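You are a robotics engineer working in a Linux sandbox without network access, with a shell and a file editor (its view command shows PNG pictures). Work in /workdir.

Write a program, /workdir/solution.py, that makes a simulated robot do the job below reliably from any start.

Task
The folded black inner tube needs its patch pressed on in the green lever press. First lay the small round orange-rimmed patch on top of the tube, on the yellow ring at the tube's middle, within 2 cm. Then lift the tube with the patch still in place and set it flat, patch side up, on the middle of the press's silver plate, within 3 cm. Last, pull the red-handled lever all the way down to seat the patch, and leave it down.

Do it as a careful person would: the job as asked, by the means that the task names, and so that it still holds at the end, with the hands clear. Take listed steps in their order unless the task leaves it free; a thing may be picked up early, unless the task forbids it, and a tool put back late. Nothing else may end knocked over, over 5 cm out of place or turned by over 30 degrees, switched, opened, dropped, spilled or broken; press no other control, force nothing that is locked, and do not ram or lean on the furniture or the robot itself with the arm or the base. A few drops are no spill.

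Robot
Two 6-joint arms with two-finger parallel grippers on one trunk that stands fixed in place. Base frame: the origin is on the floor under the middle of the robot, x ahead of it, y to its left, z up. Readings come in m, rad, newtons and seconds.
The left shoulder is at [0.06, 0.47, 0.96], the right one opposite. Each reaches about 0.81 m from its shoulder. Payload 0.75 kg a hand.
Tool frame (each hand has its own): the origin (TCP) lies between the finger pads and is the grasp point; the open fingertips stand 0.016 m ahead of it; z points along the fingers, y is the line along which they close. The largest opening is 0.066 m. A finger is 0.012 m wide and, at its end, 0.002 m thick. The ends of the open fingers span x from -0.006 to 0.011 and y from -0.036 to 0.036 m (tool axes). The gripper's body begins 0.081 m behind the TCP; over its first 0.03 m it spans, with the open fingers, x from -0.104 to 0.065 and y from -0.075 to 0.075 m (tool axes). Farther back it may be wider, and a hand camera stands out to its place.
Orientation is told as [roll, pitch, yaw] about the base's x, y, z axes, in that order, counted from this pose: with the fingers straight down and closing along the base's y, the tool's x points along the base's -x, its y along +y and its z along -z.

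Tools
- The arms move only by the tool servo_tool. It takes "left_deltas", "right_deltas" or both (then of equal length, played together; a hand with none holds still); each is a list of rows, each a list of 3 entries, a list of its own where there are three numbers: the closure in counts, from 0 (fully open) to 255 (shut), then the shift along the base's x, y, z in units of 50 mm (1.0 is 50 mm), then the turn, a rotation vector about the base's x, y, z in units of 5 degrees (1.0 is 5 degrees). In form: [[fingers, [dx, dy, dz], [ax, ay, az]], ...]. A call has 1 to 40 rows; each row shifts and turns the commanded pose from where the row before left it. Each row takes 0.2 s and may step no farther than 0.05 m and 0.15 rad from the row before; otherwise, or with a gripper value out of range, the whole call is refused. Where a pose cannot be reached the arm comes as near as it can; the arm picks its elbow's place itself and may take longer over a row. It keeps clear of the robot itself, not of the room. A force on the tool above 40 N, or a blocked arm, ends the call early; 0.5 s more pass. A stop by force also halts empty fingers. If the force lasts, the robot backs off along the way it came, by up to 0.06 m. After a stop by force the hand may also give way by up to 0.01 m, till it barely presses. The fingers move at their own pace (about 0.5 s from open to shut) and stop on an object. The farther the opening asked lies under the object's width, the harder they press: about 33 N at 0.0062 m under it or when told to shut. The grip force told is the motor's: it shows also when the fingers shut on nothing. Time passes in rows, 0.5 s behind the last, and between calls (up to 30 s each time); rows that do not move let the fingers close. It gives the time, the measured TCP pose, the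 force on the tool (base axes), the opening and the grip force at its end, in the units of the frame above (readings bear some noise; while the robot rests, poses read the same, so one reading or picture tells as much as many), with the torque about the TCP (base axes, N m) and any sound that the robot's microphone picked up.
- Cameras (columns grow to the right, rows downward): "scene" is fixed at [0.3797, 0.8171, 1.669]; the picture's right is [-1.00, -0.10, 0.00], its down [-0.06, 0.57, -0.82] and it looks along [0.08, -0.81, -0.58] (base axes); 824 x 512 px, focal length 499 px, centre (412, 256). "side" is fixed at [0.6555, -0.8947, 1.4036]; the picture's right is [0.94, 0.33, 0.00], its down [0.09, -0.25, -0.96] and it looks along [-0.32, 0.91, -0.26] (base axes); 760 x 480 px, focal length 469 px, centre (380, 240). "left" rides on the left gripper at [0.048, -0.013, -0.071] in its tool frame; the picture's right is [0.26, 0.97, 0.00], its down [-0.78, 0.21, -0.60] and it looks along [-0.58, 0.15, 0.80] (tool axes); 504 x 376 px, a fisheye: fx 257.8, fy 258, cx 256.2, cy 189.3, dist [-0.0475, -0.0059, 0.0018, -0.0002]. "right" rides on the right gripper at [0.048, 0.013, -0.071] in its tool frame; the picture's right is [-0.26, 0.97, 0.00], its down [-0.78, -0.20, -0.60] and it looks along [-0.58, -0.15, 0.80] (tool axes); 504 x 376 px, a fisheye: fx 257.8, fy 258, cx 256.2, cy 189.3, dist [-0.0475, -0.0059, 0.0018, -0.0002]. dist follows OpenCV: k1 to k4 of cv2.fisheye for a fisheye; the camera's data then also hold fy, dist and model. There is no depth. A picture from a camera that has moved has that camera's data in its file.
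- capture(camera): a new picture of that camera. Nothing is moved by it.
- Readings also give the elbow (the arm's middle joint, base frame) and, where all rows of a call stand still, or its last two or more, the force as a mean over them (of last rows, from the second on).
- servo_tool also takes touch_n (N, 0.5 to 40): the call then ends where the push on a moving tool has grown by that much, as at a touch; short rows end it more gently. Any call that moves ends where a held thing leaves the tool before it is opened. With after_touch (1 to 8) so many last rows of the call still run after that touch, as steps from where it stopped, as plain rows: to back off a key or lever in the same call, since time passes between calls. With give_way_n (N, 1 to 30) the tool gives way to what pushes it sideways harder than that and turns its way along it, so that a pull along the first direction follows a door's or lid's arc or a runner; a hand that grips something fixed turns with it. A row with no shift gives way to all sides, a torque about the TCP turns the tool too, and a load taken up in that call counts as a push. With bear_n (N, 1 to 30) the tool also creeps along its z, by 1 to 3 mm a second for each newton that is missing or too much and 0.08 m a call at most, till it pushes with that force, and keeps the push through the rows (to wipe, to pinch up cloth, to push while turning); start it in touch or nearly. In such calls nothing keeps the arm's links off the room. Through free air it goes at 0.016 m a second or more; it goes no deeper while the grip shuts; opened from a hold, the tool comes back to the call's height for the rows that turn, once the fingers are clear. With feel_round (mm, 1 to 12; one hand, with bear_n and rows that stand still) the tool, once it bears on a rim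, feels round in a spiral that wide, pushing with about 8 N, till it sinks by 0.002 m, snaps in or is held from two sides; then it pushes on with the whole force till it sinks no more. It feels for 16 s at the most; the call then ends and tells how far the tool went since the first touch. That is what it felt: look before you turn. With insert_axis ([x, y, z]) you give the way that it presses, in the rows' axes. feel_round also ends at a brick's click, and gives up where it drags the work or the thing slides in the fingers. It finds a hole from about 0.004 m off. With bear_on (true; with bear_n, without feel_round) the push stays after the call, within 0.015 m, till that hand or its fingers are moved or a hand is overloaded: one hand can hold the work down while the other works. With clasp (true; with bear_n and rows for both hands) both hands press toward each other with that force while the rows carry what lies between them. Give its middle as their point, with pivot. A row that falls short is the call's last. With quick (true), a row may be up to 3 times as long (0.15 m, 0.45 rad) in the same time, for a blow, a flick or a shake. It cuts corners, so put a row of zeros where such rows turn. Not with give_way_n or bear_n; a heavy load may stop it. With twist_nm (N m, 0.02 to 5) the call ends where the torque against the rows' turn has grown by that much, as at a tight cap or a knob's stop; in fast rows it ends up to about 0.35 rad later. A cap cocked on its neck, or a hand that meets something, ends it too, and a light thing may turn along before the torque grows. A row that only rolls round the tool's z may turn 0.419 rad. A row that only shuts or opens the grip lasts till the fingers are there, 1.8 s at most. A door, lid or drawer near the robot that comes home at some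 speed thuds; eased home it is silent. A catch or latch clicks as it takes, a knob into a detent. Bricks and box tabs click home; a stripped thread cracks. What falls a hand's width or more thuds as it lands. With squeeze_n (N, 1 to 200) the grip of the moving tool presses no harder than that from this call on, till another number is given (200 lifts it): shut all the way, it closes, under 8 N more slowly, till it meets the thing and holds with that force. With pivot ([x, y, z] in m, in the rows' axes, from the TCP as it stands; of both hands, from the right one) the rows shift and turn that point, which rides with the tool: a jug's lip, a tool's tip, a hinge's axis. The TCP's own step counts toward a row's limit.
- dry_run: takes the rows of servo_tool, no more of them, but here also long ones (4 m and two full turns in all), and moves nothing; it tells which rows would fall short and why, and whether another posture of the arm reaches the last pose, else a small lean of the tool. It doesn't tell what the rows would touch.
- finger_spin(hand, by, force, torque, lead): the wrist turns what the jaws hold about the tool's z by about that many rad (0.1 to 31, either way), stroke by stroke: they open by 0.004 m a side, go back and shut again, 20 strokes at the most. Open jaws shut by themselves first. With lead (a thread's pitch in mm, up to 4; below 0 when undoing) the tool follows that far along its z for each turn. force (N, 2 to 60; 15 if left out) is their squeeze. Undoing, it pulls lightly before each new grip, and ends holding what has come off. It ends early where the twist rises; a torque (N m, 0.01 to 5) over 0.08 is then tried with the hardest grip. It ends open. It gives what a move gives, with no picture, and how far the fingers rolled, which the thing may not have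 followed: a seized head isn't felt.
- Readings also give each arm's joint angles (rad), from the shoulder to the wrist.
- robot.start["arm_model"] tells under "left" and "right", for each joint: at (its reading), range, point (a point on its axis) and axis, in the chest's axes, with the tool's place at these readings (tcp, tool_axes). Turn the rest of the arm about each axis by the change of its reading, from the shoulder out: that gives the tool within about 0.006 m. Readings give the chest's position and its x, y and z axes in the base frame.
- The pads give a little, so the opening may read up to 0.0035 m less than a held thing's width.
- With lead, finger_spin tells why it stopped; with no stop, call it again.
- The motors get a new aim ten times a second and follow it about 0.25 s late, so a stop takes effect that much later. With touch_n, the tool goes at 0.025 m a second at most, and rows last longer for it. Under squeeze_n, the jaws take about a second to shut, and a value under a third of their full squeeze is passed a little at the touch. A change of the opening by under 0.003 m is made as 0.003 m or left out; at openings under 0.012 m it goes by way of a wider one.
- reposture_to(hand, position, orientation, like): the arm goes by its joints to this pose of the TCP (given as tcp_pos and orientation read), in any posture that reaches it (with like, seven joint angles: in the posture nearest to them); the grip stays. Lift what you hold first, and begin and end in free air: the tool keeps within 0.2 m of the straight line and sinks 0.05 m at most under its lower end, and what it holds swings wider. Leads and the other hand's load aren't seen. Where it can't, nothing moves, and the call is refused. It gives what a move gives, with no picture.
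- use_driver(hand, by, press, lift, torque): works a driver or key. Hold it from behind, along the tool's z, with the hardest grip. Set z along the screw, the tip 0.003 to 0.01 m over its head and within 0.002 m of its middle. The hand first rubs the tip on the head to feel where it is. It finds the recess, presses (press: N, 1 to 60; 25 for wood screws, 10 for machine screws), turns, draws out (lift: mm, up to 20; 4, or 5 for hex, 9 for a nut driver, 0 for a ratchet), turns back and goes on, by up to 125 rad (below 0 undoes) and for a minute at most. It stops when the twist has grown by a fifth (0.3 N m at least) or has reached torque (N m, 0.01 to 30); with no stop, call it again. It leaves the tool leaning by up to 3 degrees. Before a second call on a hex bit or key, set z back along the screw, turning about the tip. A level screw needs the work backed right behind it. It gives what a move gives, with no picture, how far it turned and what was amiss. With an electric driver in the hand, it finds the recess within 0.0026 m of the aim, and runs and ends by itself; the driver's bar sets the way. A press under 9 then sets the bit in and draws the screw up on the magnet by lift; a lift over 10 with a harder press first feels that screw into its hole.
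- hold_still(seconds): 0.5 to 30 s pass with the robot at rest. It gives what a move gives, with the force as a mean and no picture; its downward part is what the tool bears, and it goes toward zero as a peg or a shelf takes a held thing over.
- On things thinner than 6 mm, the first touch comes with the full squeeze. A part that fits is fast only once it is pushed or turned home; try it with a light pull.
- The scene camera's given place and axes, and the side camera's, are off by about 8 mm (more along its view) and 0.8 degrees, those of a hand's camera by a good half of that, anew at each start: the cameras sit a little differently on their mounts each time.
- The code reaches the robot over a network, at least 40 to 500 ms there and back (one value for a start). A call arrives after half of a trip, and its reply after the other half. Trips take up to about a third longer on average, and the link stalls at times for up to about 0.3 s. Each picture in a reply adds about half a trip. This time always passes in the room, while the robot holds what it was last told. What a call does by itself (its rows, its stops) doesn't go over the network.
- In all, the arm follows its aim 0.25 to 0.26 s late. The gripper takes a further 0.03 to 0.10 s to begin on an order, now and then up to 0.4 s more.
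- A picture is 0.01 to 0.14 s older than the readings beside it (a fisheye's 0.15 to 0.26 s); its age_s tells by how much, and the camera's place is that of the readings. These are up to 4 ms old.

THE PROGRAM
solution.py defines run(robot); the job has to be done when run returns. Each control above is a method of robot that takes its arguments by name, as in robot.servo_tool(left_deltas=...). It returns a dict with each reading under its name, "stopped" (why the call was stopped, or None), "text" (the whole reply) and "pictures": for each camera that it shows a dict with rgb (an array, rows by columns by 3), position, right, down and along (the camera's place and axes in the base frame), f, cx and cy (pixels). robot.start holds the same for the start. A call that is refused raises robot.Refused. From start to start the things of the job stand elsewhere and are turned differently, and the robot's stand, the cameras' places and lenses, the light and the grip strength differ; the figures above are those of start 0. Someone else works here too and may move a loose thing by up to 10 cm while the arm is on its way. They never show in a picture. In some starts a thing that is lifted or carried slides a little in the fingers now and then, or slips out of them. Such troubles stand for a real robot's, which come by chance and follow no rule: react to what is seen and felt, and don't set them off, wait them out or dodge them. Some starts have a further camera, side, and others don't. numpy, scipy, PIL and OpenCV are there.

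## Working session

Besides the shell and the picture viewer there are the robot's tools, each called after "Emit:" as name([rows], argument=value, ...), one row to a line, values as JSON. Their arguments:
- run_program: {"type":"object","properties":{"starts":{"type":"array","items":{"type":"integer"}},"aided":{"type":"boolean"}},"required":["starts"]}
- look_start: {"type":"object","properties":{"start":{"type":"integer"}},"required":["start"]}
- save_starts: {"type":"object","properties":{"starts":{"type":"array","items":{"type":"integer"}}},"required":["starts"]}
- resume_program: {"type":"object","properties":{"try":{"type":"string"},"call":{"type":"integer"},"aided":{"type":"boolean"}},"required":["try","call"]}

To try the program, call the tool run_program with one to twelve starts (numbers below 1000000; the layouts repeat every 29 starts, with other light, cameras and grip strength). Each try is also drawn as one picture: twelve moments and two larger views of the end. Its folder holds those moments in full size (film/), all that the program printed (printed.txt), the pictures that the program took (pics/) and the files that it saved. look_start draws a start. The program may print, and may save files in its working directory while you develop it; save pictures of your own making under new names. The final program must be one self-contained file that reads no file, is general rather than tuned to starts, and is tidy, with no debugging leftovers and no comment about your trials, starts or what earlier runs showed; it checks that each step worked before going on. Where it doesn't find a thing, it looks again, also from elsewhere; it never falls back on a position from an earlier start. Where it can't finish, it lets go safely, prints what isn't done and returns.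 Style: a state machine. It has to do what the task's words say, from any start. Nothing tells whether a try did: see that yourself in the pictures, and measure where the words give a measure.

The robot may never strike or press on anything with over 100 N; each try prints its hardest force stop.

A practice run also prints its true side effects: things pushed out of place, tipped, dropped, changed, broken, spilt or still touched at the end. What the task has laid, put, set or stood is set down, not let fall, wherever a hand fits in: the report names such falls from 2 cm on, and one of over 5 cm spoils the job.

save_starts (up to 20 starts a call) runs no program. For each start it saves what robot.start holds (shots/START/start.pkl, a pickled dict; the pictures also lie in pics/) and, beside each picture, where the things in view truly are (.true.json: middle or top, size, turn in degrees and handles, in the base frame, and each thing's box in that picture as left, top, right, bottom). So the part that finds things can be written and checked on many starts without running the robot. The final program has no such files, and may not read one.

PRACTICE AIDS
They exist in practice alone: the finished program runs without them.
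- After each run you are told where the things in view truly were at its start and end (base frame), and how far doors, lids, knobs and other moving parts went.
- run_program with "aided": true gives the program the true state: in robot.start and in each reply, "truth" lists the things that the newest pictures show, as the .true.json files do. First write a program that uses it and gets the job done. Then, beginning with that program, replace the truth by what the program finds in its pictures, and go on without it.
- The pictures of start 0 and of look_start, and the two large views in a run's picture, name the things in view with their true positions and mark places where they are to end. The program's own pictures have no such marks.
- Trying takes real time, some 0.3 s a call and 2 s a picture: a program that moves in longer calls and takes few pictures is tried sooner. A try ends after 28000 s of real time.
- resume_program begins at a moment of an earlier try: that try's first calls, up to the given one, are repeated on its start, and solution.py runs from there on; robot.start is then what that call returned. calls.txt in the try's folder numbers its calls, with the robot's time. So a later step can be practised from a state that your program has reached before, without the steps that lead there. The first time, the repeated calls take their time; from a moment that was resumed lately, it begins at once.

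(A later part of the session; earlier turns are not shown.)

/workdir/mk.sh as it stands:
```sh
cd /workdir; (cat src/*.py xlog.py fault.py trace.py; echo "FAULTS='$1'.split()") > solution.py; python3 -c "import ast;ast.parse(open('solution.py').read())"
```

```bash
cd /workdir && cat src/60_plan.py
```

```text
# ---------------------------------------------------------------- planning: costs are 0 when easy and 1 at a limit

SWERVES = np.radians(np.arange(-75, 76, 15))         # of the fingers from the arm's own direction
HOVER = 0.05                                         # stand-off from a grasp
CARRY_GAP = 0.017                                    # between a carried thing and what it passes over
WORST_COST = 4.0


def ramp(value, easy, limit):
    return max(0.0, (value - easy) / (limit - easy)) ** 3


def crowding(balls, obstacles):
    """The cost of passing so close to the obstacles; what lies lower than all of the balls does not count."""
    floor = np.min(balls[:, 2] - balls[:, 3]) + 0.004
    return sum(ramp(gap(balls, group[group[:, 2] + group[:, 3] > floor]), margin, 0.0) for group, margin in obstacles)


def hand_body(opening):
    return np.vstack([HAND_BALLS, finger_balls(opening)])


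def wrist_bend(arm, tool):
    """How far the hand points aside from the forearm, and above it. It cannot change sides above the forearm,
    since the wrist would have to roll past its end."""
    forearm = unit(arm.wrist(tool) - arm.elbow(tool))
    aside = unit(np.cross(UP, forearm))
    return tool.normal @ aside, tool.normal @ np.cross(forearm, aside)


def strain(arm, tool, body, obstacles):
    """The cost of a tool pose: reach, the wrist's posture, and clearance of the forearm and of `body`."""
    stretch = arm.stretch(tool)
    if stretch > 1.0:
        return ramp(stretch, 0.9, 0.995)
    aside, above = wrist_bend(arm, tool)
    balls = np.vstack([placed(tool, body), balls_along(arm.elbow(tool), arm.wrist(tool), 0.035)])
    return (ramp(stretch, 0.9, 0.995) + ramp(stretch, 0.45, 0.25) + ramp(np.hypot(aside, min(above, 0.0)), 0.4, 0.08)
            + crowding(balls, obstacles))


def way_out(tool):
    """The direction, back and up, in which a hand leaves a grasp."""
    return unit(UP - 2 * tool.normal)


def stand_off(tool, distance):
    return tool.plus(distance * way_out(tool))


def route(world, arm, start, end, body, obstacles, hold=None, bound=np.inf):
    """The cheapest way between two tool poses, if it costs less than `bound`: its cost and its path.
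    With a load in `hold` it stays low and over the bench."""
    best = [end]
    rises = (0.0, 0.06, 0.12) if hold is None else (0.0,)
    for back, rise, shares in product((0.0, 0.03, 0.06, 0.1, 0.16), rises, ((0.5,), (0.15, 0.85), (0.3,), (0.75,))):
        detour = rise * UP - back * world.press.pose.rot[:, 0]
        path = [start.toward(end, share).plus(detour) for share in shares] + [end]
        cost, (side, _) = 0.5 * np.linalg.norm(detour), wrist_bend(arm, start)
        for pose in between([start, *path], 0.025, 0.15):
            last_side, (side, above) = side, wrist_bend(arm, pose)
            cost += 0.25 * strain(arm, pose, body, obstacles) + WORST_COST * (side * last_side < 0 < above)
            cost += 0.3 * (hold is not None and not world.on_bench((pose @ hold).pos, 0.015))
            if cost >= bound:
                break
        else:
            bound, best = cost, path
    return bound, best


def vantages(world, arm, place):
    """Tool poses from which a hand's camera sees a place, best first."""
    body, obstacles = hand_body(FULL_OPENING), world.obstacles(wary=2.0)
    options = []
    for swerve in np.radians([0, -25, 25, 50]):
        azimuth = bearing(place - arm.shoulder) + swerve
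        tools = {back: tool_at(place + 0.11 * UP - back * heading(azimuth), grip_rotation(azimuth, np.radians(30)))
                 for back in (0.08, 0.12, 0.16, 0.2, 0.25, 0.32, 0.4)}
        options.append(min(((strain(arm, tool, body, obstacles) + back + 0.05 * abs(swerve), tool)
                            for back, tool in tools.items()), key=lambda option: option[0]))
    return [tool for cost, tool in sorted(options, key=lambda option: option[0]) if cost < 1.2]


def standing_cost(arm, tool, body, obstacles):
    """The cost of coming in to a tool pose, and of leaving it."""
    cost = strain(arm, tool, body, obstacles)
    return cost if cost > 1 else max(cost, strain(arm, stand_off(tool, HOVER), body, obstacles))


def laden_body(load, hold):
    return np.vstack([hand_body(load.opening), placed(hold, load.rim)])


@dataclass
class Carry:
    cost: float
    arm: Arm = None
    end: Pose = None             # of the load
    path: list = None            # of the load, as far as over the end
    approach: tuple = None       # azimuth and tilt of the hand as it takes the load
    relay: bool = False          # whether it ends on the bench, to be taken on from there


def carry_height(world, load):
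    return max(world.goal(load)[2], world.height(load, load.pose.pos)) + CARRY_GAP


def lifted(world, load, pose):
    """A load's pose at the height for carrying. If it leans much, it is levelled only on the way."""
    return load.over(pose if pose.tilt > 0.1 else Pose.level(pose.pos, pose.yaw), carry_height(world, load))


def plan_placing(world, arm, load, tool, hold, place, bound=np.inf):
    """The best way to a place for a load that a hand, lifted to `tool`, has in `hold`."""
    body, obstacles = laden_body(load, hold), world.obstacles(load)
    ends = []
    for swerve in SWERVES:
        swing = wrap(bearing(place - arm.shoulder) + swerve - azimuth_of(tool))
        end = Pose.level(place, (tool @ hold).yaw + swing)
        cost = standing_cost(arm, end @ hold.inverse(), body, obstacles)
        if cost < 1:
            ends.append((cost + 0.04 * swerve ** 2 + 0.02 * swing ** 2, end))
    best = Carry(bound)
    for cost, end in sorted(ends, key=lambda option: option[0]):
        if cost < best.cost:
            over = lifted(world, load, end) @ hold.inverse()
            way, path = route(world, arm, tool, over, body, obstacles, hold, best.cost - cost)
            if way < best.cost - cost:
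                best = Carry(cost + way, arm, end, [pose @ hold for pose in path])
    return best


def plan_leg(world, arm, load, source, place, bound):
    """The best way, cheaper than `bound`, for one arm to take a load from a pose to a place."""
    body, obstacles = hand_body(load.opening), world.obstacles(load)
    picks = []
    for tilt, swerve in product(load.tilts, SWERVES):
        azimuth = bearing(source.at(load.grip) - arm.shoulder) + swerve
        tool = load.grasp(source, azimuth, tilt)
        cost = standing_cost(arm, tool, body, obstacles)
        if cost < 1:
            cost += 0.04 * swerve ** 2 + 0.5 * (tilt - load.tilts[0]) ** 2 + ramp(tilt, np.radians(40), np.radians(60))
            overhang = abs((source.pos - source.at(load.grip)) @ heading(azimuth))     # makes the load sag
            repeats = sum(np.hypot(wrap(azimuth - a), tilt - t) < 0.2 for a, t in load.failed)
            cost += ramp(overhang, 0.0, 0.08) + ramp(abs(tool.rot[2, 1]), 0.0, 0.45) + 0.1 * repeats
            picks.append((cost, (azimuth, tilt), tool.inverse() @ source))
    best, start = Carry(bound), lifted(world, load, source)
    for cost, approach, hold in sorted(picks, key=lambda pick: pick[0]):
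        if cost < best.cost:
            leg = plan_placing(world, arm, load, start @ hold.inverse(), hold, place, best.cost - cost)
            if leg.arm:
                best = replace(leg, cost=cost + leg.cost, approach=approach)
    return best


def relay_places(world, arms, load, count):
    """Free places on the bench that lie within easy reach of all these arms."""
    obstacles = world.obstacles(load, wary=2.0)
    options = []
    for x, y in product(np.arange(*BENCH_X, 0.015), np.arange(*BENCH_Y, 0.015)):
        pose = Pose.level(world.press.pose.at([x, y, load.rise - PLATE_RISE]), load.pose.yaw)
        distance = flat(pose.pos - load.pose.pos)
        if world.on_bench(pose.pos, 0.035) and distance > 0.03 and world.height(load, pose.pos) < pose.pos[2] + 0.005:
            reach = sum(ramp(flat(pose.at(load.grip) - arm.shoulder), 0.6, 0.76) for arm in arms)
            options.append((reach + crowding(placed(pose, load.rim), obstacles) + distance, pose.pos))
    return [place for _, place in sorted(options, key=lambda option: option[0])[:count]]


def plan_carry(world, arms, load):
    """The next carry on a load's way to its goal: straight there, or to where another grasp can take it on."""
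    def direct(source, bound):
        legs = [plan_leg(world, arm, load, source, world.goal(load), bound) for arm in arms]
        return min(legs, key=lambda leg: leg.cost)

    best = direct(load.pose, WORST_COST)
    if best.cost > 2 * load.relay_cost:
        for place, arm in product(relay_places(world, arms, load, 5), arms):
            first = plan_leg(world, arm, load, load.pose, place, best.cost - load.relay_cost)
            if first.arm:
                second = direct(first.end, best.cost - load.relay_cost - first.cost)
                if second.arm:
                    best = replace(first, cost=first.cost + load.relay_cost + second.cost, relay=True)
    return best if best.arm else None


def plan_removal(world, arms):
    """The carry that takes the tube out of the press, where no hand fits to lay the patch on it."""
    tube, best = world.tube, Carry(WORST_COST)
    for place, arm in product(relay_places(world, arms, tube, 5), arms):
        leg = plan_leg(world, arm, tube, tube.pose, place, best.cost)
        if leg.arm:
            best = replace(leg, relay=True)
    return best if best.arm else None
```

```bash
cd /workdir && cat src/70_job.py; ls runs | tail -30
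```

```text
# ---------------------------------------------------------------- the job

LEVER_TILT = np.radians(100)     # fingers a little upward: the arm stays bent, and the pull runs along them
HANDLE_DEPTH = 0.017             # of the handle's middle behind the grasp point
LEVER_DOWN = np.radians(34.5)    # beyond this it has snapped home; the tube stops it short of its full travel
MOST_VISITS = 30                 # to any one state


class Failed(Exception):
    """The job cannot go on."""


class Job:
    """A state machine: each state is a method that returns the next state, or None at the end."""

    def __init__(self, robot):
        self.robot, self.world = robot, World()
        self.arms = [Arm(robot, side) for side in ("left", "right")]
        self.cameras = [name for name in ("scene", "side") if name in robot.start["pictures"]]
        self.arm = None              # the arm that is away from home
        self.load = None             # the thing being worked on
        self.plan = None             # how it is to be carried
        self.hold = None             # its pose in the tool's frame while it is held
        self.trail = []              # tool poses on the way it has been carried
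        self.watch = None            # on the tube while it is held
        self.hinge = None            # of the lever, as the hand on its handle reckons it
        self.visits = Counter()      # to each state

    def run(self):
        state = self.survey
        try:
            while state is not None:
                self.visits[state] += 1
                if self.visits[state] > MOST_VISITS:
                    raise Failed(f"too many attempts at '{state.__name__}'")
                try:
                    state = state()
                except Stopped:
                    state = self.recover
        except (Failed, self.robot.Refused) as reason:
            self.give_up(reason)

    # ------------------------------------------------------------ finding out

    def survey(self):
        """Seek what is not found yet with the fixed cameras."""
        world = self.world
        for view in self.fixed_views():
            if world.press.pose is None:
                world.press.pose = find_press(view)
            for thing in (world.tube, world.patch, world.tub):
                if world.press.pose is not None and thing.pose is None:
                    world.sight(thing, view)
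            if not world.missing():
                return self.decide
        return self.search_press if world.press.pose is None else self.search_bench

    def search_press(self):
        """Seek the press with the hands' cameras, from close to their homes."""
        for arm, swerve in product(self.arms, np.radians([-20, -45, 0, 20, 45])):
            self.use(arm)
            arm.go(Pose(arm.home.pos + [-0.06, 0, 0.05], grip_rotation(swerve, np.radians(50))))
            seen = find_press(arm.look())
            if seen is not None:
                self.world.press.pose = Pose.level([*seen.pos[:2], BENCH_Z + PLATE_RISE], seen.yaw)
                return self.survey
        raise Failed("the press is not to be seen")

    def search_bench(self):
        """Look the bench over with the hands' cameras."""
        world = self.world
        for x, y in [(-0.03, -0.22), (-0.03, -0.35), (0.0, -0.05), (0.1, -0.25), (0.0, 0.1)]:
            place = world.press.pose.at([x, y, -PLATE_RISE])
            for arm in self.nearest_arms(place):
                for vantage in vantages(world, arm, place)[:1]:
                    self.look_from(arm, vantage)
                    if not world.missing():
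                        return self.decide
        raise Failed(" and ".join(thing.name for thing in world.missing()) + " not to be seen")

    def decide(self):
        """Choose the first step that is not done yet."""
        world = self.world
        self.load = next((load for load in (world.patch, world.tube) if not world.in_place(load)), None)
        if self.load is None:
            return self.grip_lever
        self.plan = plan_carry(world, self.arms, self.load)
        if self.plan is None and self.load.seen_by and self.load is world.patch and world.on_plate(world.tube.pose.pos):
            self.load, self.plan = world.tube, plan_removal(world, self.arms)
        if self.plan is None and self.load.seen_by:
            return self.look_again
        self.use(self.plan.arm if self.plan else self.nearest_arms(self.load.pose.pos)[0])
        return self.pick if self.load.seen_by is self.arm else self.inspect

    def look_again(self):
        """Doubt a sighting for which there is no plan, and seek the load afresh."""
        if self.visits[self.look_again] > 2:
            raise Failed(f"no arm can bring the {self.load.name} to its place")
        self.use(None)
        self.world.put(self.load, None)
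        return self.survey

    def inspect(self):
        """Have the working hand look at the press, at the load and at the other loose thing."""
        world = self.world
        if world.missing():
            return self.survey
        self.look_at(world.press)
        self.load.seen_by = None
        for thing in (self.load, world.tube, world.patch):
            if not self.look_at(thing):
                world.put(thing, None)
                return self.survey
        return self.decide

    # ------------------------------------------------------------ carrying the patch and the tube

    def pick(self):
        """Steer the fingers onto the load, with a new look at every step."""
        world, arm, load = self.world, self.arm, self.load
        planned, borne = load.pose.pos, 0.0
        self.travel(stand_off(load.grasp(load.pose, *self.plan.approach), HOVER), load)
        arm.set_opening(load.opening)
        for _ in range(12):
            if not world.sight(load, arm.look(), arm):
                break
            if flat(load.pose.pos - planned) > 0.03:
                return self.withdraw
            grasp = load.grasp(load.pose, *self.plan.approach)
            miss = arm.pose.at(TIP) - grasp.at(TIP)
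            ahead, aside, above = miss @ turn(azimuth_of(grasp) * UP)
            aligned = abs(ahead) < load.leeway[0] and abs(aside) < load.leeway[1]
            upper_tip = above + abs(arm.pose.rot[:, 1] @ load.pose.normal) * arm.opening / 2
            if aligned and upper_tip < load.leeway[2] + borne / 4:
                return self.lift
            off_line = flat(miss - above * way_out(grasp) / way_out(grasp)[2])
            if above < 0.014 and (aligned or not borne and off_line < 0.006):
                arm.go(grasp.plus(-load.bear * UP), speed=0.04)
                borne += load.bear
            else:
                distance = 0.025 if above > 0.028 or off_line > 0.012 else 0.01
                arm.go(stand_off(grasp, distance).plus(borne * UP), speed=0.05)
                borne = 0.0
        return self.abandon_grasp

    def lift(self):
        """Close the fingers and raise the load. The tube has to come up level."""
        arm, load = self.arm, self.load
        arm.set_opening(max(load.widths[0] - 0.007, 0.0), squeeze_n=load.squeeze)
        if not self.holding():
            return self.abandon_grasp
        self.hold, self.trail = arm.pose.inverse() @ load.pose, []
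        self.watch = TubeWatch(arm.look(), arm.pose, load.pose) if load is self.world.tube else None
        arm.go(self.carrying_pose(), speed=0.04, within=0.005)
        if not self.holding() or (not self.look_while_holding() and len(load.failed) < 3):
            return self.abandon_grasp
        return self.carry

    def abandon_grasp(self):
        """Have the planner prefer another grasp."""
        self.load.failed += (self.plan.approach,)
        return self.put_down

    def put_down(self):
        """Leave what is held, to be taken anew."""
        self.lower()
        return self.withdraw

    def carry(self):
        """Bring the held load over its goal, or over a place from which another grasp takes it on."""
        world, arm, load = self.world, self.arm, self.load
        start = self.carrying_pose()
        leg = plan_placing(world, arm, load, start, self.hold, self.destination(), WORST_COST)
        if leg.arm is None:
            places = relay_places(world, self.arms, load, 20) + relay_places(world, [arm], load, 5)
            legs = (plan_placing(world, arm, load, start, self.hold, place, WORST_COST) for place in places)
            leg = next((replace(leg, relay=True) for leg in legs if leg.arm), None)
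            if leg is None:
                raise Failed(f"there is no place within reach for the {load.name}")
            load.failed += (self.plan.approach,)
        self.plan = replace(leg, approach=self.plan.approach, relay=leg.relay or self.plan.relay)
        poses = between([start @ self.hold, *leg.path], 0.015, 0.1)
        for stage in np.array_split(poses, np.ceil(len(poses) / 5)):
            self.trail.append(arm.pose)
            arm.go(*(pose @ self.hold.inverse() for pose in stage), speed=0.06)
            if not self.holding():
                return self.withdraw
            self.look_while_holding()
            if flat(self.destination() - leg.end.pos) > 0.03:
                return self.carry
        return self.set_down

    def set_down(self):
        """Lower the load, steering by what it is to lie on, until it rests there."""
        world, arm, load = self.world, self.arm, self.load
        descents = 0
        for allowed in load.tolerance * np.array([0.3, 0.4, 0.5, 0.6, 0.7, 0.8]):
            if load is world.patch and not self.plan.relay and world.tube.seen_by is None:
                self.check_tube()
            place = Pose(self.destination(), self.plan.end.rot)
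            miss = (arm.pose @ self.hold).pos - place.pos
            if flat(miss) > 0.03:
                return self.carry
            over = flat(miss) < allowed
            if over and (miss[2] < 0.003 or descents == 2):
                return self.withdraw
            descents = descents + 1 if over else 0
            arm.go(place.plus((-0.003 if over else 0.009) * UP) @ self.hold.inverse(), speed=0.03)
            if not self.holding():
                break
            self.look_while_holding()
        return self.put_down

    def withdraw(self):
        """Open the hand and draw it clear."""
        arm, load = self.arm, self.load
        if self.hold:
            pose = arm.pose @ self.hold
            self.world.put(load, Pose.level([*pose.pos[:2], self.world.height(load, pose.pos)], pose.yaw))
        self.hold, load.seen_by = None, None
        arm.set_opening(load.opening, squeeze_n=200)
        clear = HOVER - (arm.pose.at(TIP)[2] - load.pose.at(load.grip)[2])
        arm.go(stand_off(arm.pose, max(clear, 0.01)), speed=0.05, within=0.01)
        arm.set_opening(FULL_OPENING)
        return self.inspect

    def recover(self):
        """After a stop, back away from whatever was met. What is still held is put down, to be taken anew."""
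        arm = self.arm
        if self.hold and not self.holding():
            return self.withdraw
        if self.hold:
            if self.trail:
                arm.go(arm.pose.plus(0.01 * unit(self.trail[-1].pos - arm.pose.pos)), speed=0.04)
            return self.abandon_grasp
        arm.go(arm.pose.plus([-0.025, 0.0, 0.015]), speed=0.04)
        arm.set_opening(FULL_OPENING, squeeze_n=200)
        if arm.wound_up():
            arm.unwind()
        return self.inspect if self.load else self.survey

    # ------------------------------------------------------------ the lever

    def grip_lever(self):
        """Steer the nearer hand onto the red handle and close it."""
        press = self.world.press.pose
        handle = handle_pose(press, self.world.lever).pos
        self.use(self.nearest_arms(handle)[0])
        arm, rot = self.arm, grip_rotation(press.yaw, LEVER_TILT)

        def facing_handle(distance):
            return Pose(handle + (HANDLE_DEPTH - distance) * rot[:, 2], rot)

        self.travel(facing_handle(0.14))
        for distance in (0.07, 0.0):
            for shift in ([0, 0, 0], [0.03, 0, -0.02], [0, 0.03, 0], [0, -0.06, 0]):
                if any(shift):
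                    arm.go(arm.pose.shifted(shift))
                handle = self.sight_handle()
                if handle is not None:
                    break
            else:
                return self.check_lever
            arm.go(facing_handle(distance), speed=0.06, within=0.004)
        arm.set_opening(0.0, squeeze_n=200)
        return self.pull_lever if arm.opening > HANDLE_RADIUS else self.release_lever

    def pull_lever(self):
        """Draw the handle along its arc, stroke by stroke, until it goes no farther."""
        world, arm = self.world, self.arm
        axis, stalls = -world.press.pose.rot[:, 1], 0
        while arm.opening > HANDLE_RADIUS and world.lever < LEVER_TRAVEL + np.radians(4):
            stroke = np.radians(5 if world.lever < LEVER_TRAVEL - np.radians(8) else 2.5)
            start, radial = arm.pose, unit(arm.pose.pos - self.hinge)
            give = np.clip(0.0003 * (arm.force @ radial), -0.005, 0.005) * radial
            end = Pose(start.swung(self.hinge, turn(stroke * axis)).pos + give, start.rot)
            arm.play(between([start, end], 0.007, 0.1))
            gain = np.arcsin(np.cross(radial, unit(arm.pose.pos - self.hinge)) @ axis)
            world.lever += gain
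            stalls = stalls + 1 if gain < np.radians(0.8) else 0
            if stalls >= (2 if world.lever > LEVER_TRAVEL - np.radians(3) else 4):
                break
        world.lever = np.clip(world.lever, 0.0, LEVER_TRAVEL)
        return self.release_lever

    def release_lever(self):
        """Let go of the handle and draw back."""
        self.arm.set_opening(FULL_OPENING)
        self.arm.go(self.arm.pose.shifted([0, 0, -0.11]), speed=0.06)
        return self.check_lever

    def check_lever(self):
        """See where the lever stays: with the hand that let go of it, or else with the fixed cameras."""
        world = self.world
        if self.sight_handle() is None:
            self.use(None)
            angles = (lever_angle_in(view, world.press.pose) for view in self.fixed_views())
            world.lever = np.clip(next((a for a in angles if a is not None), world.lever), 0.0, LEVER_TRAVEL)
        return self.grip_lever if world.lever < LEVER_DOWN else self.finish

    def finish(self):
        """Take the hand home."""
        self.use(None)
        print("Done: the patch is on the tube, the tube is on the plate and the lever is down.")

    def give_up(self, reason):
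        """Set down what is held, take the hand away and tell what is left undone."""
        world, arm = self.world, self.arm
        try:
            if arm is not None:
                self.lower()
                arm.set_opening(FULL_OPENING)
                arm.go(arm.pose.shifted([0, 0, -HOVER]), speed=0.05)
                self.hold = None
                self.use(None)
        except (Stopped, self.robot.Refused):
            print("The hand could not be taken home.")
        known = not world.missing()
        steps = {"the patch is not on the ring": known and world.in_place(world.patch),
                 "the tube is not on the plate": known and world.in_place(world.tube),
                 "the lever is not down": world.lever > LEVER_DOWN}
        print(f"Not finished ({reason}): " + ", ".join(step for step, done in steps.items() if not done) + ".")

    # ------------------------------------------------------------ helpers

    def fixed_views(self):
        return (View(self.robot.capture(camera=name)["pictures"][name]) for name in self.cameras)

    def nearest_arms(self, place):
        return sorted(self.arms, key=lambda arm: flat(place - arm.shoulder))

    def use(self, arm):
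        """Make this the working arm; the other one goes home first."""
        if self.arm not in (None, arm):
            self.travel(self.arm.home)
        self.arm = arm

    def travel(self, end, load=None):
        """Move the working hand to a pose, round whatever stands in the way."""
        arm, world = self.arm, self.world
        path = [end]
        if world.press.pose is not None:
            _, path = route(world, arm, arm.pose, end, hand_body(arm.opening), world.obstacles(load, wary=1.8))
        arm.go(*path)

    def look_from(self, arm, vantage):
        self.use(arm)
        self.travel(vantage)
        self.world.observe(arm.look(), arm)

    def look_at(self, thing):
        """See a thing with the working hand, from other sides if need be, unless it has already; True if it has."""
        for vantage in vantages(self.world, self.arm, thing.pose.pos):
            if thing.seen_by is not self.arm:
                self.look_from(self.arm, vantage)
        return thing.seen_by is self.arm

    def sight_handle(self):
        """The handle's middle as the working hand sees it, or None.
        At the top it tells where the hinge is, and once it has been pulled, how far down the lever is."""
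        world, press = self.world, self.world.press.pose
        seen = find_handle(self.arm.look(), handle_pose(press, world.lever), 0.08)
        if seen is None:
            return None
        if self.hinge is None or world.lever == 0:
            self.hinge = seen.pos + press.rot @ (HINGE - handle_at(world.lever)[0])
        else:
            world.lever = np.clip(lever_angle_of((seen.pos - self.hinge) @ press.rot), 0.0, LEVER_TRAVEL)
        return seen.pos

    def holding(self):
        return self.load.widths[0] < self.arm.opening < self.load.widths[1]

    def carrying_pose(self):
        """The tool pose that holds the load over its present place, at the height for carrying."""
        return lifted(self.world, self.load, self.arm.pose @ self.hold) @ self.hold.inverse()

    def destination(self):
        return self.plan.end.pos if self.plan.relay else self.world.goal(self.load)

    def lower(self):
        """Take what is held back along its way to where it can lie flat, and lower it until it is down there."""
        world, arm, load = self.world, self.arm, self.load
        while self.hold and self.holding() and self.trail and not world.can_lie(load, arm.pose @ self.hold):
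            with suppress(Stopped):
                arm.go(self.trail.pop(), speed=0.06)
        if self.hold and self.holding():
            held = arm.pose @ self.hold
            with suppress(Stopped):
                arm.go(load.over(held, world.height(load, held.pos)) @ self.hold.inverse(), speed=0.03, within=0.005)

    def check_tube(self):
        """Ask the fixed cameras whether the tube has been moved. If not, the hand's last sight of it is the truer."""
        world, last = self.world, self.world.tube.pose
        if any(world.sight(world.tube, view) for view in self.fixed_views()):
            if flat(world.tube.pose.pos - last.pos) < 0.04:
                world.put(world.tube, last)

    def look_while_holding(self):
        """See where the tube is: before a hand that brings the patch, or in the hand. False if it sags there."""
        world, arm = self.world, self.arm
        view = arm.look()
        if self.load is world.patch:
            view.hide((arm.pose @ self.hold).at(world.patch.rim[:, :3]), 12)
            world.tube.seen_by = None
            world.sight(world.tube, view, arm)
            return True
        hold = self.watch.level_hold(view, arm.pose)
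        if hold is not None and np.linalg.norm(hold.pos - self.hold.pos) > 0.004:
            self.hold = hold
        return hold is not None


def run(robot):
    Job(robot).run()
023_start60
023_start61
023_start62
023_start63
023_start64
024_start1000
024_start1001
024_start1002
024_start1003
024_start1004
024_start1005
024_start1006
024_start1007
024_start1008
024_start1009
024_start1010
024_start1011
025_start1007
026_start1003
027_start1002
028_start1005
029_start1006
030_start59
031_start25
032_start1003
032_start1006
032_start1007
032_start18
032_start25
032_start59
```

```bash
cd /workdir && cp -r src src_v7 && sh mk.sh "" && cat xlog.py | head -80 && wc -l solution.py
```

```text
import pickle
class Rec:
    """dev: records every reply"""
    def __init__(s,robot): s._r=robot; s.start=robot.start; s.Refused=robot.Refused; s.log=[('start',{},robot.start)]; s.T={}; s._t(robot.start)
    def _t(s,r):
        for t in r.get('truth') or []: s.T[t['name']]=t
    def __getattr__(s,n):
        f=getattr(s._r,n)
        def g(**k):
            r=f(**k); s.log.append((n,k,r)); s._t(r); return r
        return g
    def save(s): pickle.dump(s.log,open('log.pkl','wb'))
def mm(v): return np.round(np.asarray(v)*1e3,1).tolist()
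def dg(v): return np.round(np.degrees(v),1).tolist()
1804 solution.py
```

Emit:
run_program(starts=[1100,1101,1102,1103,1104,1105,1106,1107,1108,1109,1110,1111], aided=true)

```text
start 1100: the program ran to its end; ended at 173 s after 96 calls; force stops 1, the hardest at 40 N; side effects: none; picture: runs/033_start1100/film.png
truly, at the start (base frame, m): tube patch middle [0.452, -0.085, 0.881], turned 99.0 degrees; folded inner tube middle [0.538, -0.048, 0.897], turned 90.0 degrees; vulcaniser plate top [0.54, 0.2, 0.9], turned -90.0 degrees; tube vulcaniser clamp lever middle [0.609, 0.2, 1.116], turned to 0.0 degrees (shut 0.0, open 40.0); tube vulcaniser switch middle [0.386, 0.32, 0.83], turned to 0.0 degrees (shut 0.0, open 90.0)
truly, at the end (base frame, m): tube patch middle [0.525, 0.213, 0.909], turned 147.0 degrees; folded inner tube middle [0.525, 0.206, 0.917], turned 149.0 degrees; vulcaniser plate top [0.54, 0.2, 0.9], turned -90.0 degrees; tube vulcaniser clamp lever middle [0.58, 0.2, 1.009], turned to 38.2 degrees (shut 0.0, open 40.0); tube vulcaniser switch middle [0.386, 0.32, 0.83], turned to 0.0 degrees (shut 0.0, open 90.0)
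truly, parts that move: tube vulcaniser clamp lever turns from 0 (shut) to 40 (open) degrees: 0 at the start, 0 to 38.2 on the way, 38.2 at the end; tube vulcaniser switch turns from 0 (shut) to 90 (open) degrees: 0 at the start, 0 to 0 on the way, 0 at the end
Done: the patch is on the tube, the tube is on the plate and the lever is down.
CREEP -15,13 -15,6 | -15,13 -15,6 | -15,13 -15,6
pick(patch r 30) abandon_grasp put_down withdraw(58) pick(patch r 30) withdraw(42) pick(tube l 50) withdraw(6) [-15,13 -15,6] release_lever(38) H37.4
t 172 believed misses 7.2 5.9 mounts [True, True]

start 1101: the program ran to its end; ended at 210 s after 113 calls; force stops 0; side effects: none; picture: runs/033_start1101/film.png
truly, at the start (base frame, m): tube patch middle [0.597, -0.125, 0.881], turned 37.0 degrees; folded inner tube middle [0.616, 0.028, 0.897], turned 90.0 degrees; vulcaniser plate top [0.64, 0.25, 0.9], turned -90.0 degrees; tube vulcaniser clamp lever middle [0.709, 0.25, 1.116], turned to 0.0 degrees (shut 0.0, open 40.0); tube vulcaniser switch middle [0.486, 0.37, 0.83], turned to 0.0 degrees (shut 0.0, open 90.0)
truly, at the end (base frame, m): tube patch middle [0.627, 0.251, 0.909], turned 77.0 degrees; folded inner tube middle [0.627, 0.255, 0.917], turned 148.0 degrees; vulcaniser plate top [0.64, 0.25, 0.9], turned -90.0 degrees; tube vulcaniser clamp lever middle [0.68, 0.25, 1.009], turned to 38.1 degrees (shut 0.0, open 40.0)
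truly, parts that move: tube vulcaniser clamp lever turns from 0 (shut) to 40 (open) degrees: 0 at the start, 0 to 38.2 on the way, 38.1 at the end; tube vulcaniser switch turns from 0 (shut) to 90 (open) degrees: 0 at the start, 0 to 0 on the way, 0 at the end
Done: the patch is on the tube, the tube is on the plate and the lever is down.
CREEP -13,1 -13,5 | -13,1 -13,5 | -13,1 -13,5
pick(patch r 38 R) withdraw(42) pick(patch l 50) withdraw(42) pick(tube l 50) withdraw(6) [-13,1 -13,5] release_lever(38) H37.5
t 209 believed misses 2.7 4.8 mounts [True, True]

start 1102: the program ran to its end; ended at 175 s after 96 calls; force stops 1, the hardest at 40 N; side effects: none; picture: runs/033_start1102/film.png
truly, at the start (base frame, m): tube patch middle [0.642, -0.149, 0.881], turned 62.0 degrees; folded inner tube middle [0.548, 0.008, 0.897], turned 90.0 degrees; vulcaniser plate top [0.59, 0.25, 0.9], turned -90.0 degrees; tube vulcaniser clamp lever middle [0.659, 0.25, 1.116], turned to 0.0 degrees (shut 0.0, open 40.0); tube vulcaniser switch middle [0.436, 0.37, 0.83], turned to 0.0 degrees (shut 0.0, open 90.0)
truly, at the end (base frame, m): tube patch middle [0.561, 0.253, 0.909], turned 136.0 degrees; folded inner tube middle [0.568, 0.246, 0.917], turned 136.0 degrees; vulcaniser plate top [0.59, 0.25, 0.9], turned -90.0 degrees; tube vulcaniser clamp lever middle [0.63, 0.25, 1.008], turned to 38.3 degrees (shut 0.0, open 40.0)
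truly, parts that move: tube vulcaniser clamp lever turns from 0 (shut) to 40 (open) degrees: 0 at the start, 0 to 38.4 on the way, 38.3 at the end; tube vulcaniser switch turns from 0 (shut) to 90 (open) degrees: 0 at the start, 0 to 0 on the way, 0 at the end
Done: the patch is on the tube, the tube is on the plate and the lever is down.
CREEP -29,3 -22,-4 | -29,3 -22,-4 | -29,3 -22,-4
pick(patch r 44) withdraw(42) pick(tube l 50) withdraw(6) [-29,3 -22,-4] release_lever(38) H38.7
t 175 believed misses 10.4 7.1 mounts [True, True]

start 1103: the program ran to its end; ended at 194 s after 134 calls; force stops 1, the hardest at 40 N; side effects: none; picture: runs/033_start1103/film.png
truly, at the start (base frame, m): tube patch middle [0.597, -0.115, 0.881], turned -39.0 degrees; folded inner tube middle [0.568, 0.036, 0.897], turned 90.0 degrees; vulcaniser plate top [0.59, 0.25, 0.9], turned -90.0 degrees; tube vulcaniser clamp lever middle [0.659, 0.25, 1.116], turned to 0.0 degrees (shut 0.0, open 40.0); tube vulcaniser switch middle [0.436, 0.37, 0.83], turned to 0.0 degrees (shut 0.0, open 90.0)
truly, at the end (base frame, m): tube patch middle [0.571, 0.254, 0.909], turned -41.0 degrees; folded inner tube middle [0.568, 0.248, 0.917], turned 141.0 degrees; vulcaniser plate top [0.59, 0.25, 0.9], turned -90.0 degrees; tube vulcaniser clamp lever middle [0.63, 0.25, 1.008], turned to 38.2 degrees (shut 0.0, open 40.0); tube vulcaniser switch middle [0.436, 0.37, 0.83], turned to 0.0 degrees (shut 0.0, open 90.0)
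truly, parts that move: tube vulcaniser clamp lever turns from 0 (shut) to 40 (open) degrees: 0 at the start, 0 to 38.3 on the way, 38.2 at the end; tube vulcaniser switch turns from 0 (shut) to 90 (open) degrees: 0 at the start, 0 to 0 on the way, 0 at the end
Done: the patch is on the tube, the tube is on the plate and the lever is down.
CREEP -19,4 -21,-2 | -19,4 -21,-2 | -19,4 -22,-2
pick(patch r 50) STOP recover withdraw(33) pick(patch r 50) withdraw(42) pick(tube l 50) STOP recover withdraw(0) pick(tube l 50) withdraw(6) [-19,4 -20,-1] release_lever(38) H38.5
t 194 believed misses 5.4 4.6 mounts [True, True]

start 1104: the program ran to its end; ended at 198 s after 126 calls; force stops 1, the hardest at 40 N; side effects: none; picture: runs/033_start1104/film.png
truly, at the start (base frame, m): tube patch middle [0.554, -0.091, 0.881], turned 75.0 degrees; folded inner tube middle [0.571, 0.092, 0.897], turned 90.0 degrees; vulcaniser plate top [0.64, 0.3, 0.9], turned -90.0 degrees; tube vulcaniser clamp lever middle [0.709, 0.3, 1.116], turned to 0.0 degrees (shut 0.0, open 40.0); tube vulcaniser switch middle [0.486, 0.42, 0.83], turned to 0.0 degrees (shut 0.0, open 90.0)
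truly, at the end (base frame, m): tube patch middle [0.627, 0.301, 0.909], turned 138.0 degrees; folded inner tube middle [0.626, 0.3, 0.917], turned 145.0 degrees; vulcaniser plate top [0.64, 0.3, 0.9], turned -90.0 degrees; tube vulcaniser clamp lever middle [0.68, 0.3, 1.009], turned to 38.1 degrees (shut 0.0, open 40.0); tube vulcaniser switch middle [0.486, 0.42, 0.83], turned to 0.0 degrees (shut 0.0, open 90.0)
truly, parts that move: tube vulcaniser clamp lever turns from 0 (shut) to 40 (open) degrees: 0 at the start, 0 to 38.2 on the way, 38.1 at the end; tube vulcaniser switch turns from 0 (shut) to 90 (open) degrees: 0 at the start, 0 to 0 on the way, 0 at the end
Done: the patch is on the tube, the tube is on the plate and the lever is down.
CREEP -13,1 -14,0 | -13,1 -14,0 | -13,1 -14,0
pick(patch l 50) STOP recover withdraw(32) pick(patch l 50) withdraw(42) pick(tube l 50) STOP recover withdraw(0) pick(tube l 50) withdraw(6) [-12,1 -13,0] release_lever(38) H36.6
t 197 believed misses 1.6 2.5 mounts [True, True]

start 1105: the program ran to its end; ended at 171 s after 112 calls; force stops 1, the hardest at 40 N; side effects: none; picture: runs/033_start1105/film.png
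truly, at the start (base frame, m): tube patch middle [0.321, -0.095, 0.881], turned -22.0 degrees; folded inner tube middle [0.479, -0.08, 0.897], turned 90.0 degrees; vulcaniser plate top [0.44, 0.2, 0.9], turned -90.0 degrees; tube vulcaniser clamp lever middle [0.509, 0.2, 1.116], turned to 0.0 degrees (shut 0.0, open 40.0); tube vulcaniser switch middle [0.286, 0.32, 0.83], turned to 0.0 degrees (shut 0.0, open 90.0)
truly, at the end (base frame, m): tube patch middle [0.428, 0.201, 0.909], turned 24.0 degrees; folded inner tube middle [0.426, 0.199, 0.917], turned 134.0 degrees; vulcaniser plate top [0.44, 0.2, 0.9], turned -90.0 degrees; tube vulcaniser clamp lever middle [0.48, 0.2, 1.009], turned to 38.1 degrees (shut 0.0, open 40.0); tube vulcaniser switch middle [0.286, 0.32, 0.83], turned to 0.0 degrees (shut 0.0, open 90.0)
truly, parts that move: tube vulcaniser clamp lever turns from 0 (shut) to 40 (open) degrees: 0 at the start, 0 to 38.2 on the way, 38.1 at the end; tube vulcaniser switch turns from 0 (shut) to 90 (open) degrees: 0 at the start, 0 to 0 on the way, 0 at the end
Done: the patch is on the tube, the tube is on the plate and the lever is down.
CREEP -12,1 -14,-1 | -12,1 -14,-1 | -12,1 -14,-1
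pick(patch r 22) abandon_grasp put_down withdraw(33) pick(patch r 22) withdraw(43) pick(tube l 50) withdraw(6) [-12,1 -14,-1] release_lever(38) H36.8
t 170 believed misses 2.8 2.0 mounts [True, True]

start 1106: the program ran to its end; ended at 151 s after 91 calls; force stops 1, the hardest at 40 N; side effects: none; picture: runs/033_start1106/film.png
truly, at the start (base frame, m): tube patch middle [0.602, -0.054, 0.881], turned 173.0 degrees; folded inner tube middle [0.485, -0.008, 0.897], turned 90.0 degrees; vulcaniser plate top [0.54, 0.2, 0.9], turned -90.0 degrees; tube vulcaniser clamp lever middle [0.609, 0.2, 1.116], turned to 0.0 degrees (shut 0.0, open 40.0); tube vulcaniser switch middle [0.386, 0.32, 0.83], turned to 0.0 degrees (shut 0.0, open 90.0)
truly, at the end (base frame, m): tube patch middle [0.526, 0.202, 0.909], turned -119.0 degrees; folded inner tube middle [0.524, 0.202, 0.917], turned 148.0 degrees; vulcaniser plate top [0.54, 0.2, 0.9], turned -90.0 degrees; tube vulcaniser clamp lever middle [0.58, 0.2, 1.009], turned to 38.2 degrees (shut 0.0, open 40.0); tube vulcaniser switch middle [0.386, 0.32, 0.83], turned to 0.0 degrees (shut 0.0, open 90.0)
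truly, parts that move: tube vulcaniser clamp lever turns from 0 (shut) to 40 (open) degrees: 0 at the start, 0 to 38.2 on the way, 38.2 at the end; tube vulcaniser switch turns from 0 (shut) to 90 (open) degrees: 0 at the start, 0 to 0 on the way, 0 at the end
Done: the patch is on the tube, the tube is on the plate and the lever is down.
CREEP -14,2 -16,2 | -14,2 -16,2 | -14,2 -16,2
pick(patch r 38) withdraw(42) pick(tube l 50) withdraw(6) [-14,2 -16,2] release_lever(38) H39.0
t 150 believed misses 2.6 1.2 mounts [True, True]

start 1107: the program ran to its end; ended at 164 s after 106 calls; force stops 0; side effects: none; picture: runs/033_start1107/film.png
truly, at the start (base frame, m): tube patch middle [0.486, -0.021, 0.881], turned -79.0 degrees; folded inner tube middle [0.563, -0.001, 0.897], turned 90.0 degrees; vulcaniser plate top [0.59, 0.25, 0.9], turned -90.0 degrees; tube vulcaniser clamp lever middle [0.659, 0.25, 1.116], turned to 0.0 degrees (shut 0.0, open 40.0); tube vulcaniser switch middle [0.436, 0.37, 0.83], turned to 0.0 degrees (shut 0.0, open 90.0)
truly, at the end (base frame, m): tube patch middle [0.572, 0.255, 0.909], turned -14.0 degrees; folded inner tube middle [0.573, 0.252, 0.917], turned 138.0 degrees; vulcaniser plate top [0.59, 0.25, 0.9], turned -90.0 degrees; tube vulcaniser clamp lever middle [0.63, 0.25, 1.008], turned to 38.2 degrees (shut 0.0, open 40.0); tube vulcaniser switch middle [0.436, 0.37, 0.83], turned to 0.0 degrees (shut 0.0, open 90.0)
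truly, parts that move: tube vulcaniser clamp lever turns from 0 (shut) to 40 (open) degrees: 0 at the start, 0 to 38.3 on the way, 38.2 at the end; tube vulcaniser switch turns from 0 (shut) to 90 (open) degrees: 0 at the start, 0 to 0 on the way, 0 at the end
Done: the patch is on the tube, the tube is on the plate and the lever is down.
CREEP -18,5 -17,2 | -18,5 -17,2 | -18,5 -17,2
pick(patch r 44) withdraw(42) pick(tube l 50) STOP recover withdraw(0) pick(tube l 50) withdraw(6) [-18,5 -17,2] release_lever(38) H36.6
t 163 believed misses 3.7 2.7 mounts [True, True]

start 1108: the program ran to its end; ended at 168 s after 93 calls; force stops 0; side effects: none; picture: runs/033_start1108/film.png
truly, at the start (base frame, m): tube patch middle [0.531, -0.137, 0.881], turned 1.0 degrees; folded inner tube middle [0.505, 0.02, 0.897], turned 90.0 degrees; vulcaniser plate top [0.59, 0.25, 0.9], turned -90.0 degrees; tube vulcaniser clamp lever middle [0.659, 0.25, 1.116], turned to 0.0 degrees (shut 0.0, open 40.0); tube vulcaniser switch middle [0.436, 0.37, 0.83], turned to 0.0 degrees (shut 0.0, open 90.0)
truly, at the end (base frame, m): tube patch middle [0.566, 0.255, 0.909], turned 61.0 degrees; folded inner tube middle [0.573, 0.256, 0.917], turned 139.0 degrees; vulcaniser plate top [0.59, 0.25, 0.9], turned -90.0 degrees; tube vulcaniser clamp lever middle [0.63, 0.25, 1.008], turned to 38.2 degrees (shut 0.0, open 40.0); tube vulcaniser switch middle [0.436, 0.37, 0.83], turned to 0.0 degrees (shut 0.0, open 90.0)
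truly, parts that move: tube vulcaniser clamp lever turns from 0 (shut) to 40 (open) degrees: 0 at the start, 0 to 38.3 on the way, 38.2 at the end; tube vulcaniser switch turns from 0 (shut) to 90 (open) degrees: 0 at the start, 0 to 0 on the way, 0 at the end
Done: the patch is on the tube, the tube is on the plate and the lever is down.
CREEP -23,5 -17,6 | -23,5 -17,6 | -24,5 -17,6
pick(patch r 38) withdraw(42) pick(tube l 50) withdraw(6) [-22,5 -17,6] release_lever(39) H39.3
t 167 believed misses 4.5 5.8 mounts [True, True]

start 1109: the program ran to its end; ended at 201 s after 106 calls; force stops 2, the hardest at 40 N; side effects: none; picture: runs/033_start1109/film.png
truly, at the start (base frame, m): tube patch middle [0.438, -0.202, 0.881], turned -80.0 degrees; folded inner tube middle [0.523, -0.062, 0.897], turned 90.0 degrees; vulcaniser plate top [0.54, 0.2, 0.9], turned -90.0 degrees; tube vulcaniser clamp lever middle [0.609, 0.2, 1.116], turned to 0.0 degrees (shut 0.0, open 40.0); tube vulcaniser switch middle [0.386, 0.32, 0.83], turned to 0.0 degrees (shut 0.0, open 90.0)
truly, at the end (base frame, m): tube patch middle [0.518, 0.2, 0.909], turned -35.0 degrees; folded inner tube middle [0.524, 0.199, 0.917], turned 150.0 degrees; vulcaniser plate top [0.54, 0.2, 0.9], turned -90.0 degrees; tube vulcaniser clamp lever middle [0.58, 0.2, 1.008], turned to 38.2 degrees (shut 0.0, open 40.0); tube vulcaniser switch middle [0.386, 0.32, 0.83], turned to 0.0 degrees (shut 0.0, open 90.0)
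truly, parts that move: tube vulcaniser clamp lever turns from 0 (shut) to 40 (open) degrees: 0 at the start, 0 to 38.3 on the way, 38.2 at the end; tube vulcaniser switch turns from 0 (shut) to 90 (open) degrees: 0 at the start, 0 to 0 on the way, 0 at the end
Done: the patch is on the tube, the tube is on the plate and the lever is down.
CREEP -22,0 -16,-1 | -22,0 -16,-1 | -22,0 -16,-1
pick(patch r 30) abandon_grasp put_down withdraw(50) pick(patch r 30) withdraw(42) pick(tube l 50) withdraw(6) [-22,0 -16,-1] release_lever(38) H37.4
t 201 believed misses 4.7 2.1 mounts [True, True]

start 1110: the program ran to its end; ended at 218 s after 143 calls; force stops 1, the hardest at 40 N; side effects: none; picture: runs/033_start1110/film.png
truly, at the start (base frame, m): tube patch middle [0.591, -0.141, 0.881], turned -39.0 degrees; folded inner tube middle [0.556, 0.04, 0.897], turned 90.0 degrees; vulcaniser plate top [0.64, 0.25, 0.9], turned -90.0 degrees; tube vulcaniser clamp lever middle [0.709, 0.25, 1.116], turned to 0.0 degrees (shut 0.0, open 40.0); tube vulcaniser switch middle [0.486, 0.37, 0.83], turned to 0.0 degrees (shut 0.0, open 90.0)
truly, at the end (base frame, m): tube patch middle [0.627, 0.257, 0.909], turned -11.0 degrees; folded inner tube middle [0.626, 0.252, 0.917], turned 136.0 degrees; vulcaniser plate top [0.64, 0.25, 0.9], turned -90.0 degrees; tube vulcaniser clamp lever middle [0.68, 0.25, 1.009], turned to 38.1 degrees (shut 0.0, open 40.0); tube vulcaniser switch middle [0.486, 0.37, 0.83], turned to 0.0 degrees (shut 0.0, open 90.0)
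truly, parts that move: tube vulcaniser clamp lever turns from 0 (shut) to 40 (open) degrees: 0 at the start, 0 to 38.2 on the way, 38.1 at the end; tube vulcaniser switch turns from 0 (shut) to 90 (open) degrees: 0 at the start, 0 to 0 on the way, 0 at the end
Done: the patch is on the tube, the tube is on the plate and the lever is down.
CREEP -13,7 -14,2 | -13,7 -14,2 | -13,7 -14,2
pick(patch r 50) STOP recover withdraw(31) pick(patch r 50) STOP recover withdraw(32) pick(patch r 50) withdraw(42) pick(tube l 50) withdraw(6) [-13,7 -14,2] release_lever(39) H39.0
t 218 believed misses 4.8 1.9 mounts [True, True]

start 1111: the program ran to its end; ended at 166 s after 102 calls; force stops 1, the hardest at 40 N; side effects: none; picture: runs/033_start1111/film.png
truly, at the start (base frame, m): tube patch middle [0.631, -0.141, 0.881], turned 52.0 degrees; folded inner tube middle [0.587, 0.037, 0.897], turned 90.0 degrees; vulcaniser plate top [0.64, 0.25, 0.9], turned -90.0 degrees; tube vulcaniser clamp lever middle [0.709, 0.25, 1.116], turned to 0.0 degrees (shut 0.0, open 40.0); tube vulcaniser switch middle [0.486, 0.37, 0.83], turned to 0.0 degrees (shut 0.0, open 90.0)
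truly, at the end (base frame, m): tube patch middle [0.625, 0.26, 0.909], turned 101.0 degrees; folded inner tube middle [0.629, 0.255, 0.917], turned 135.0 degrees; vulcaniser plate top [0.64, 0.25, 0.9], turned -90.0 degrees; tube vulcaniser clamp lever middle [0.68, 0.25, 1.009], turned to 38.2 degrees (shut 0.0, open 40.0); tube vulcaniser switch middle [0.486, 0.37, 0.83], turned to 0.0 degrees (shut 0.0, open 90.0)
truly, parts that move: tube vulcaniser clamp lever turns from 0 (shut) to 40 (open) degrees: 0 at the start, 0 to 38.2 on the way, 38.2 at the end; tube vulcaniser switch turns from 0 (shut) to 90 (open) degrees: 0 at the start, 0 to 0 on the way, 0 at the end
Done: the patch is on the tube, the tube is on the plate and the lever is down.
CREEP -15,10 -11,5 | -15,10 -11,5 | -15,10 -11,5
pick(patch r 50) withdraw(58) pick(patch r 55) withdraw(42) pick(tube l 50) withdraw(6) [-14,10 -11,5] release_lever(38) H37.3
t 165 believed misses 5.2 6.3 mounts [True, True]
```

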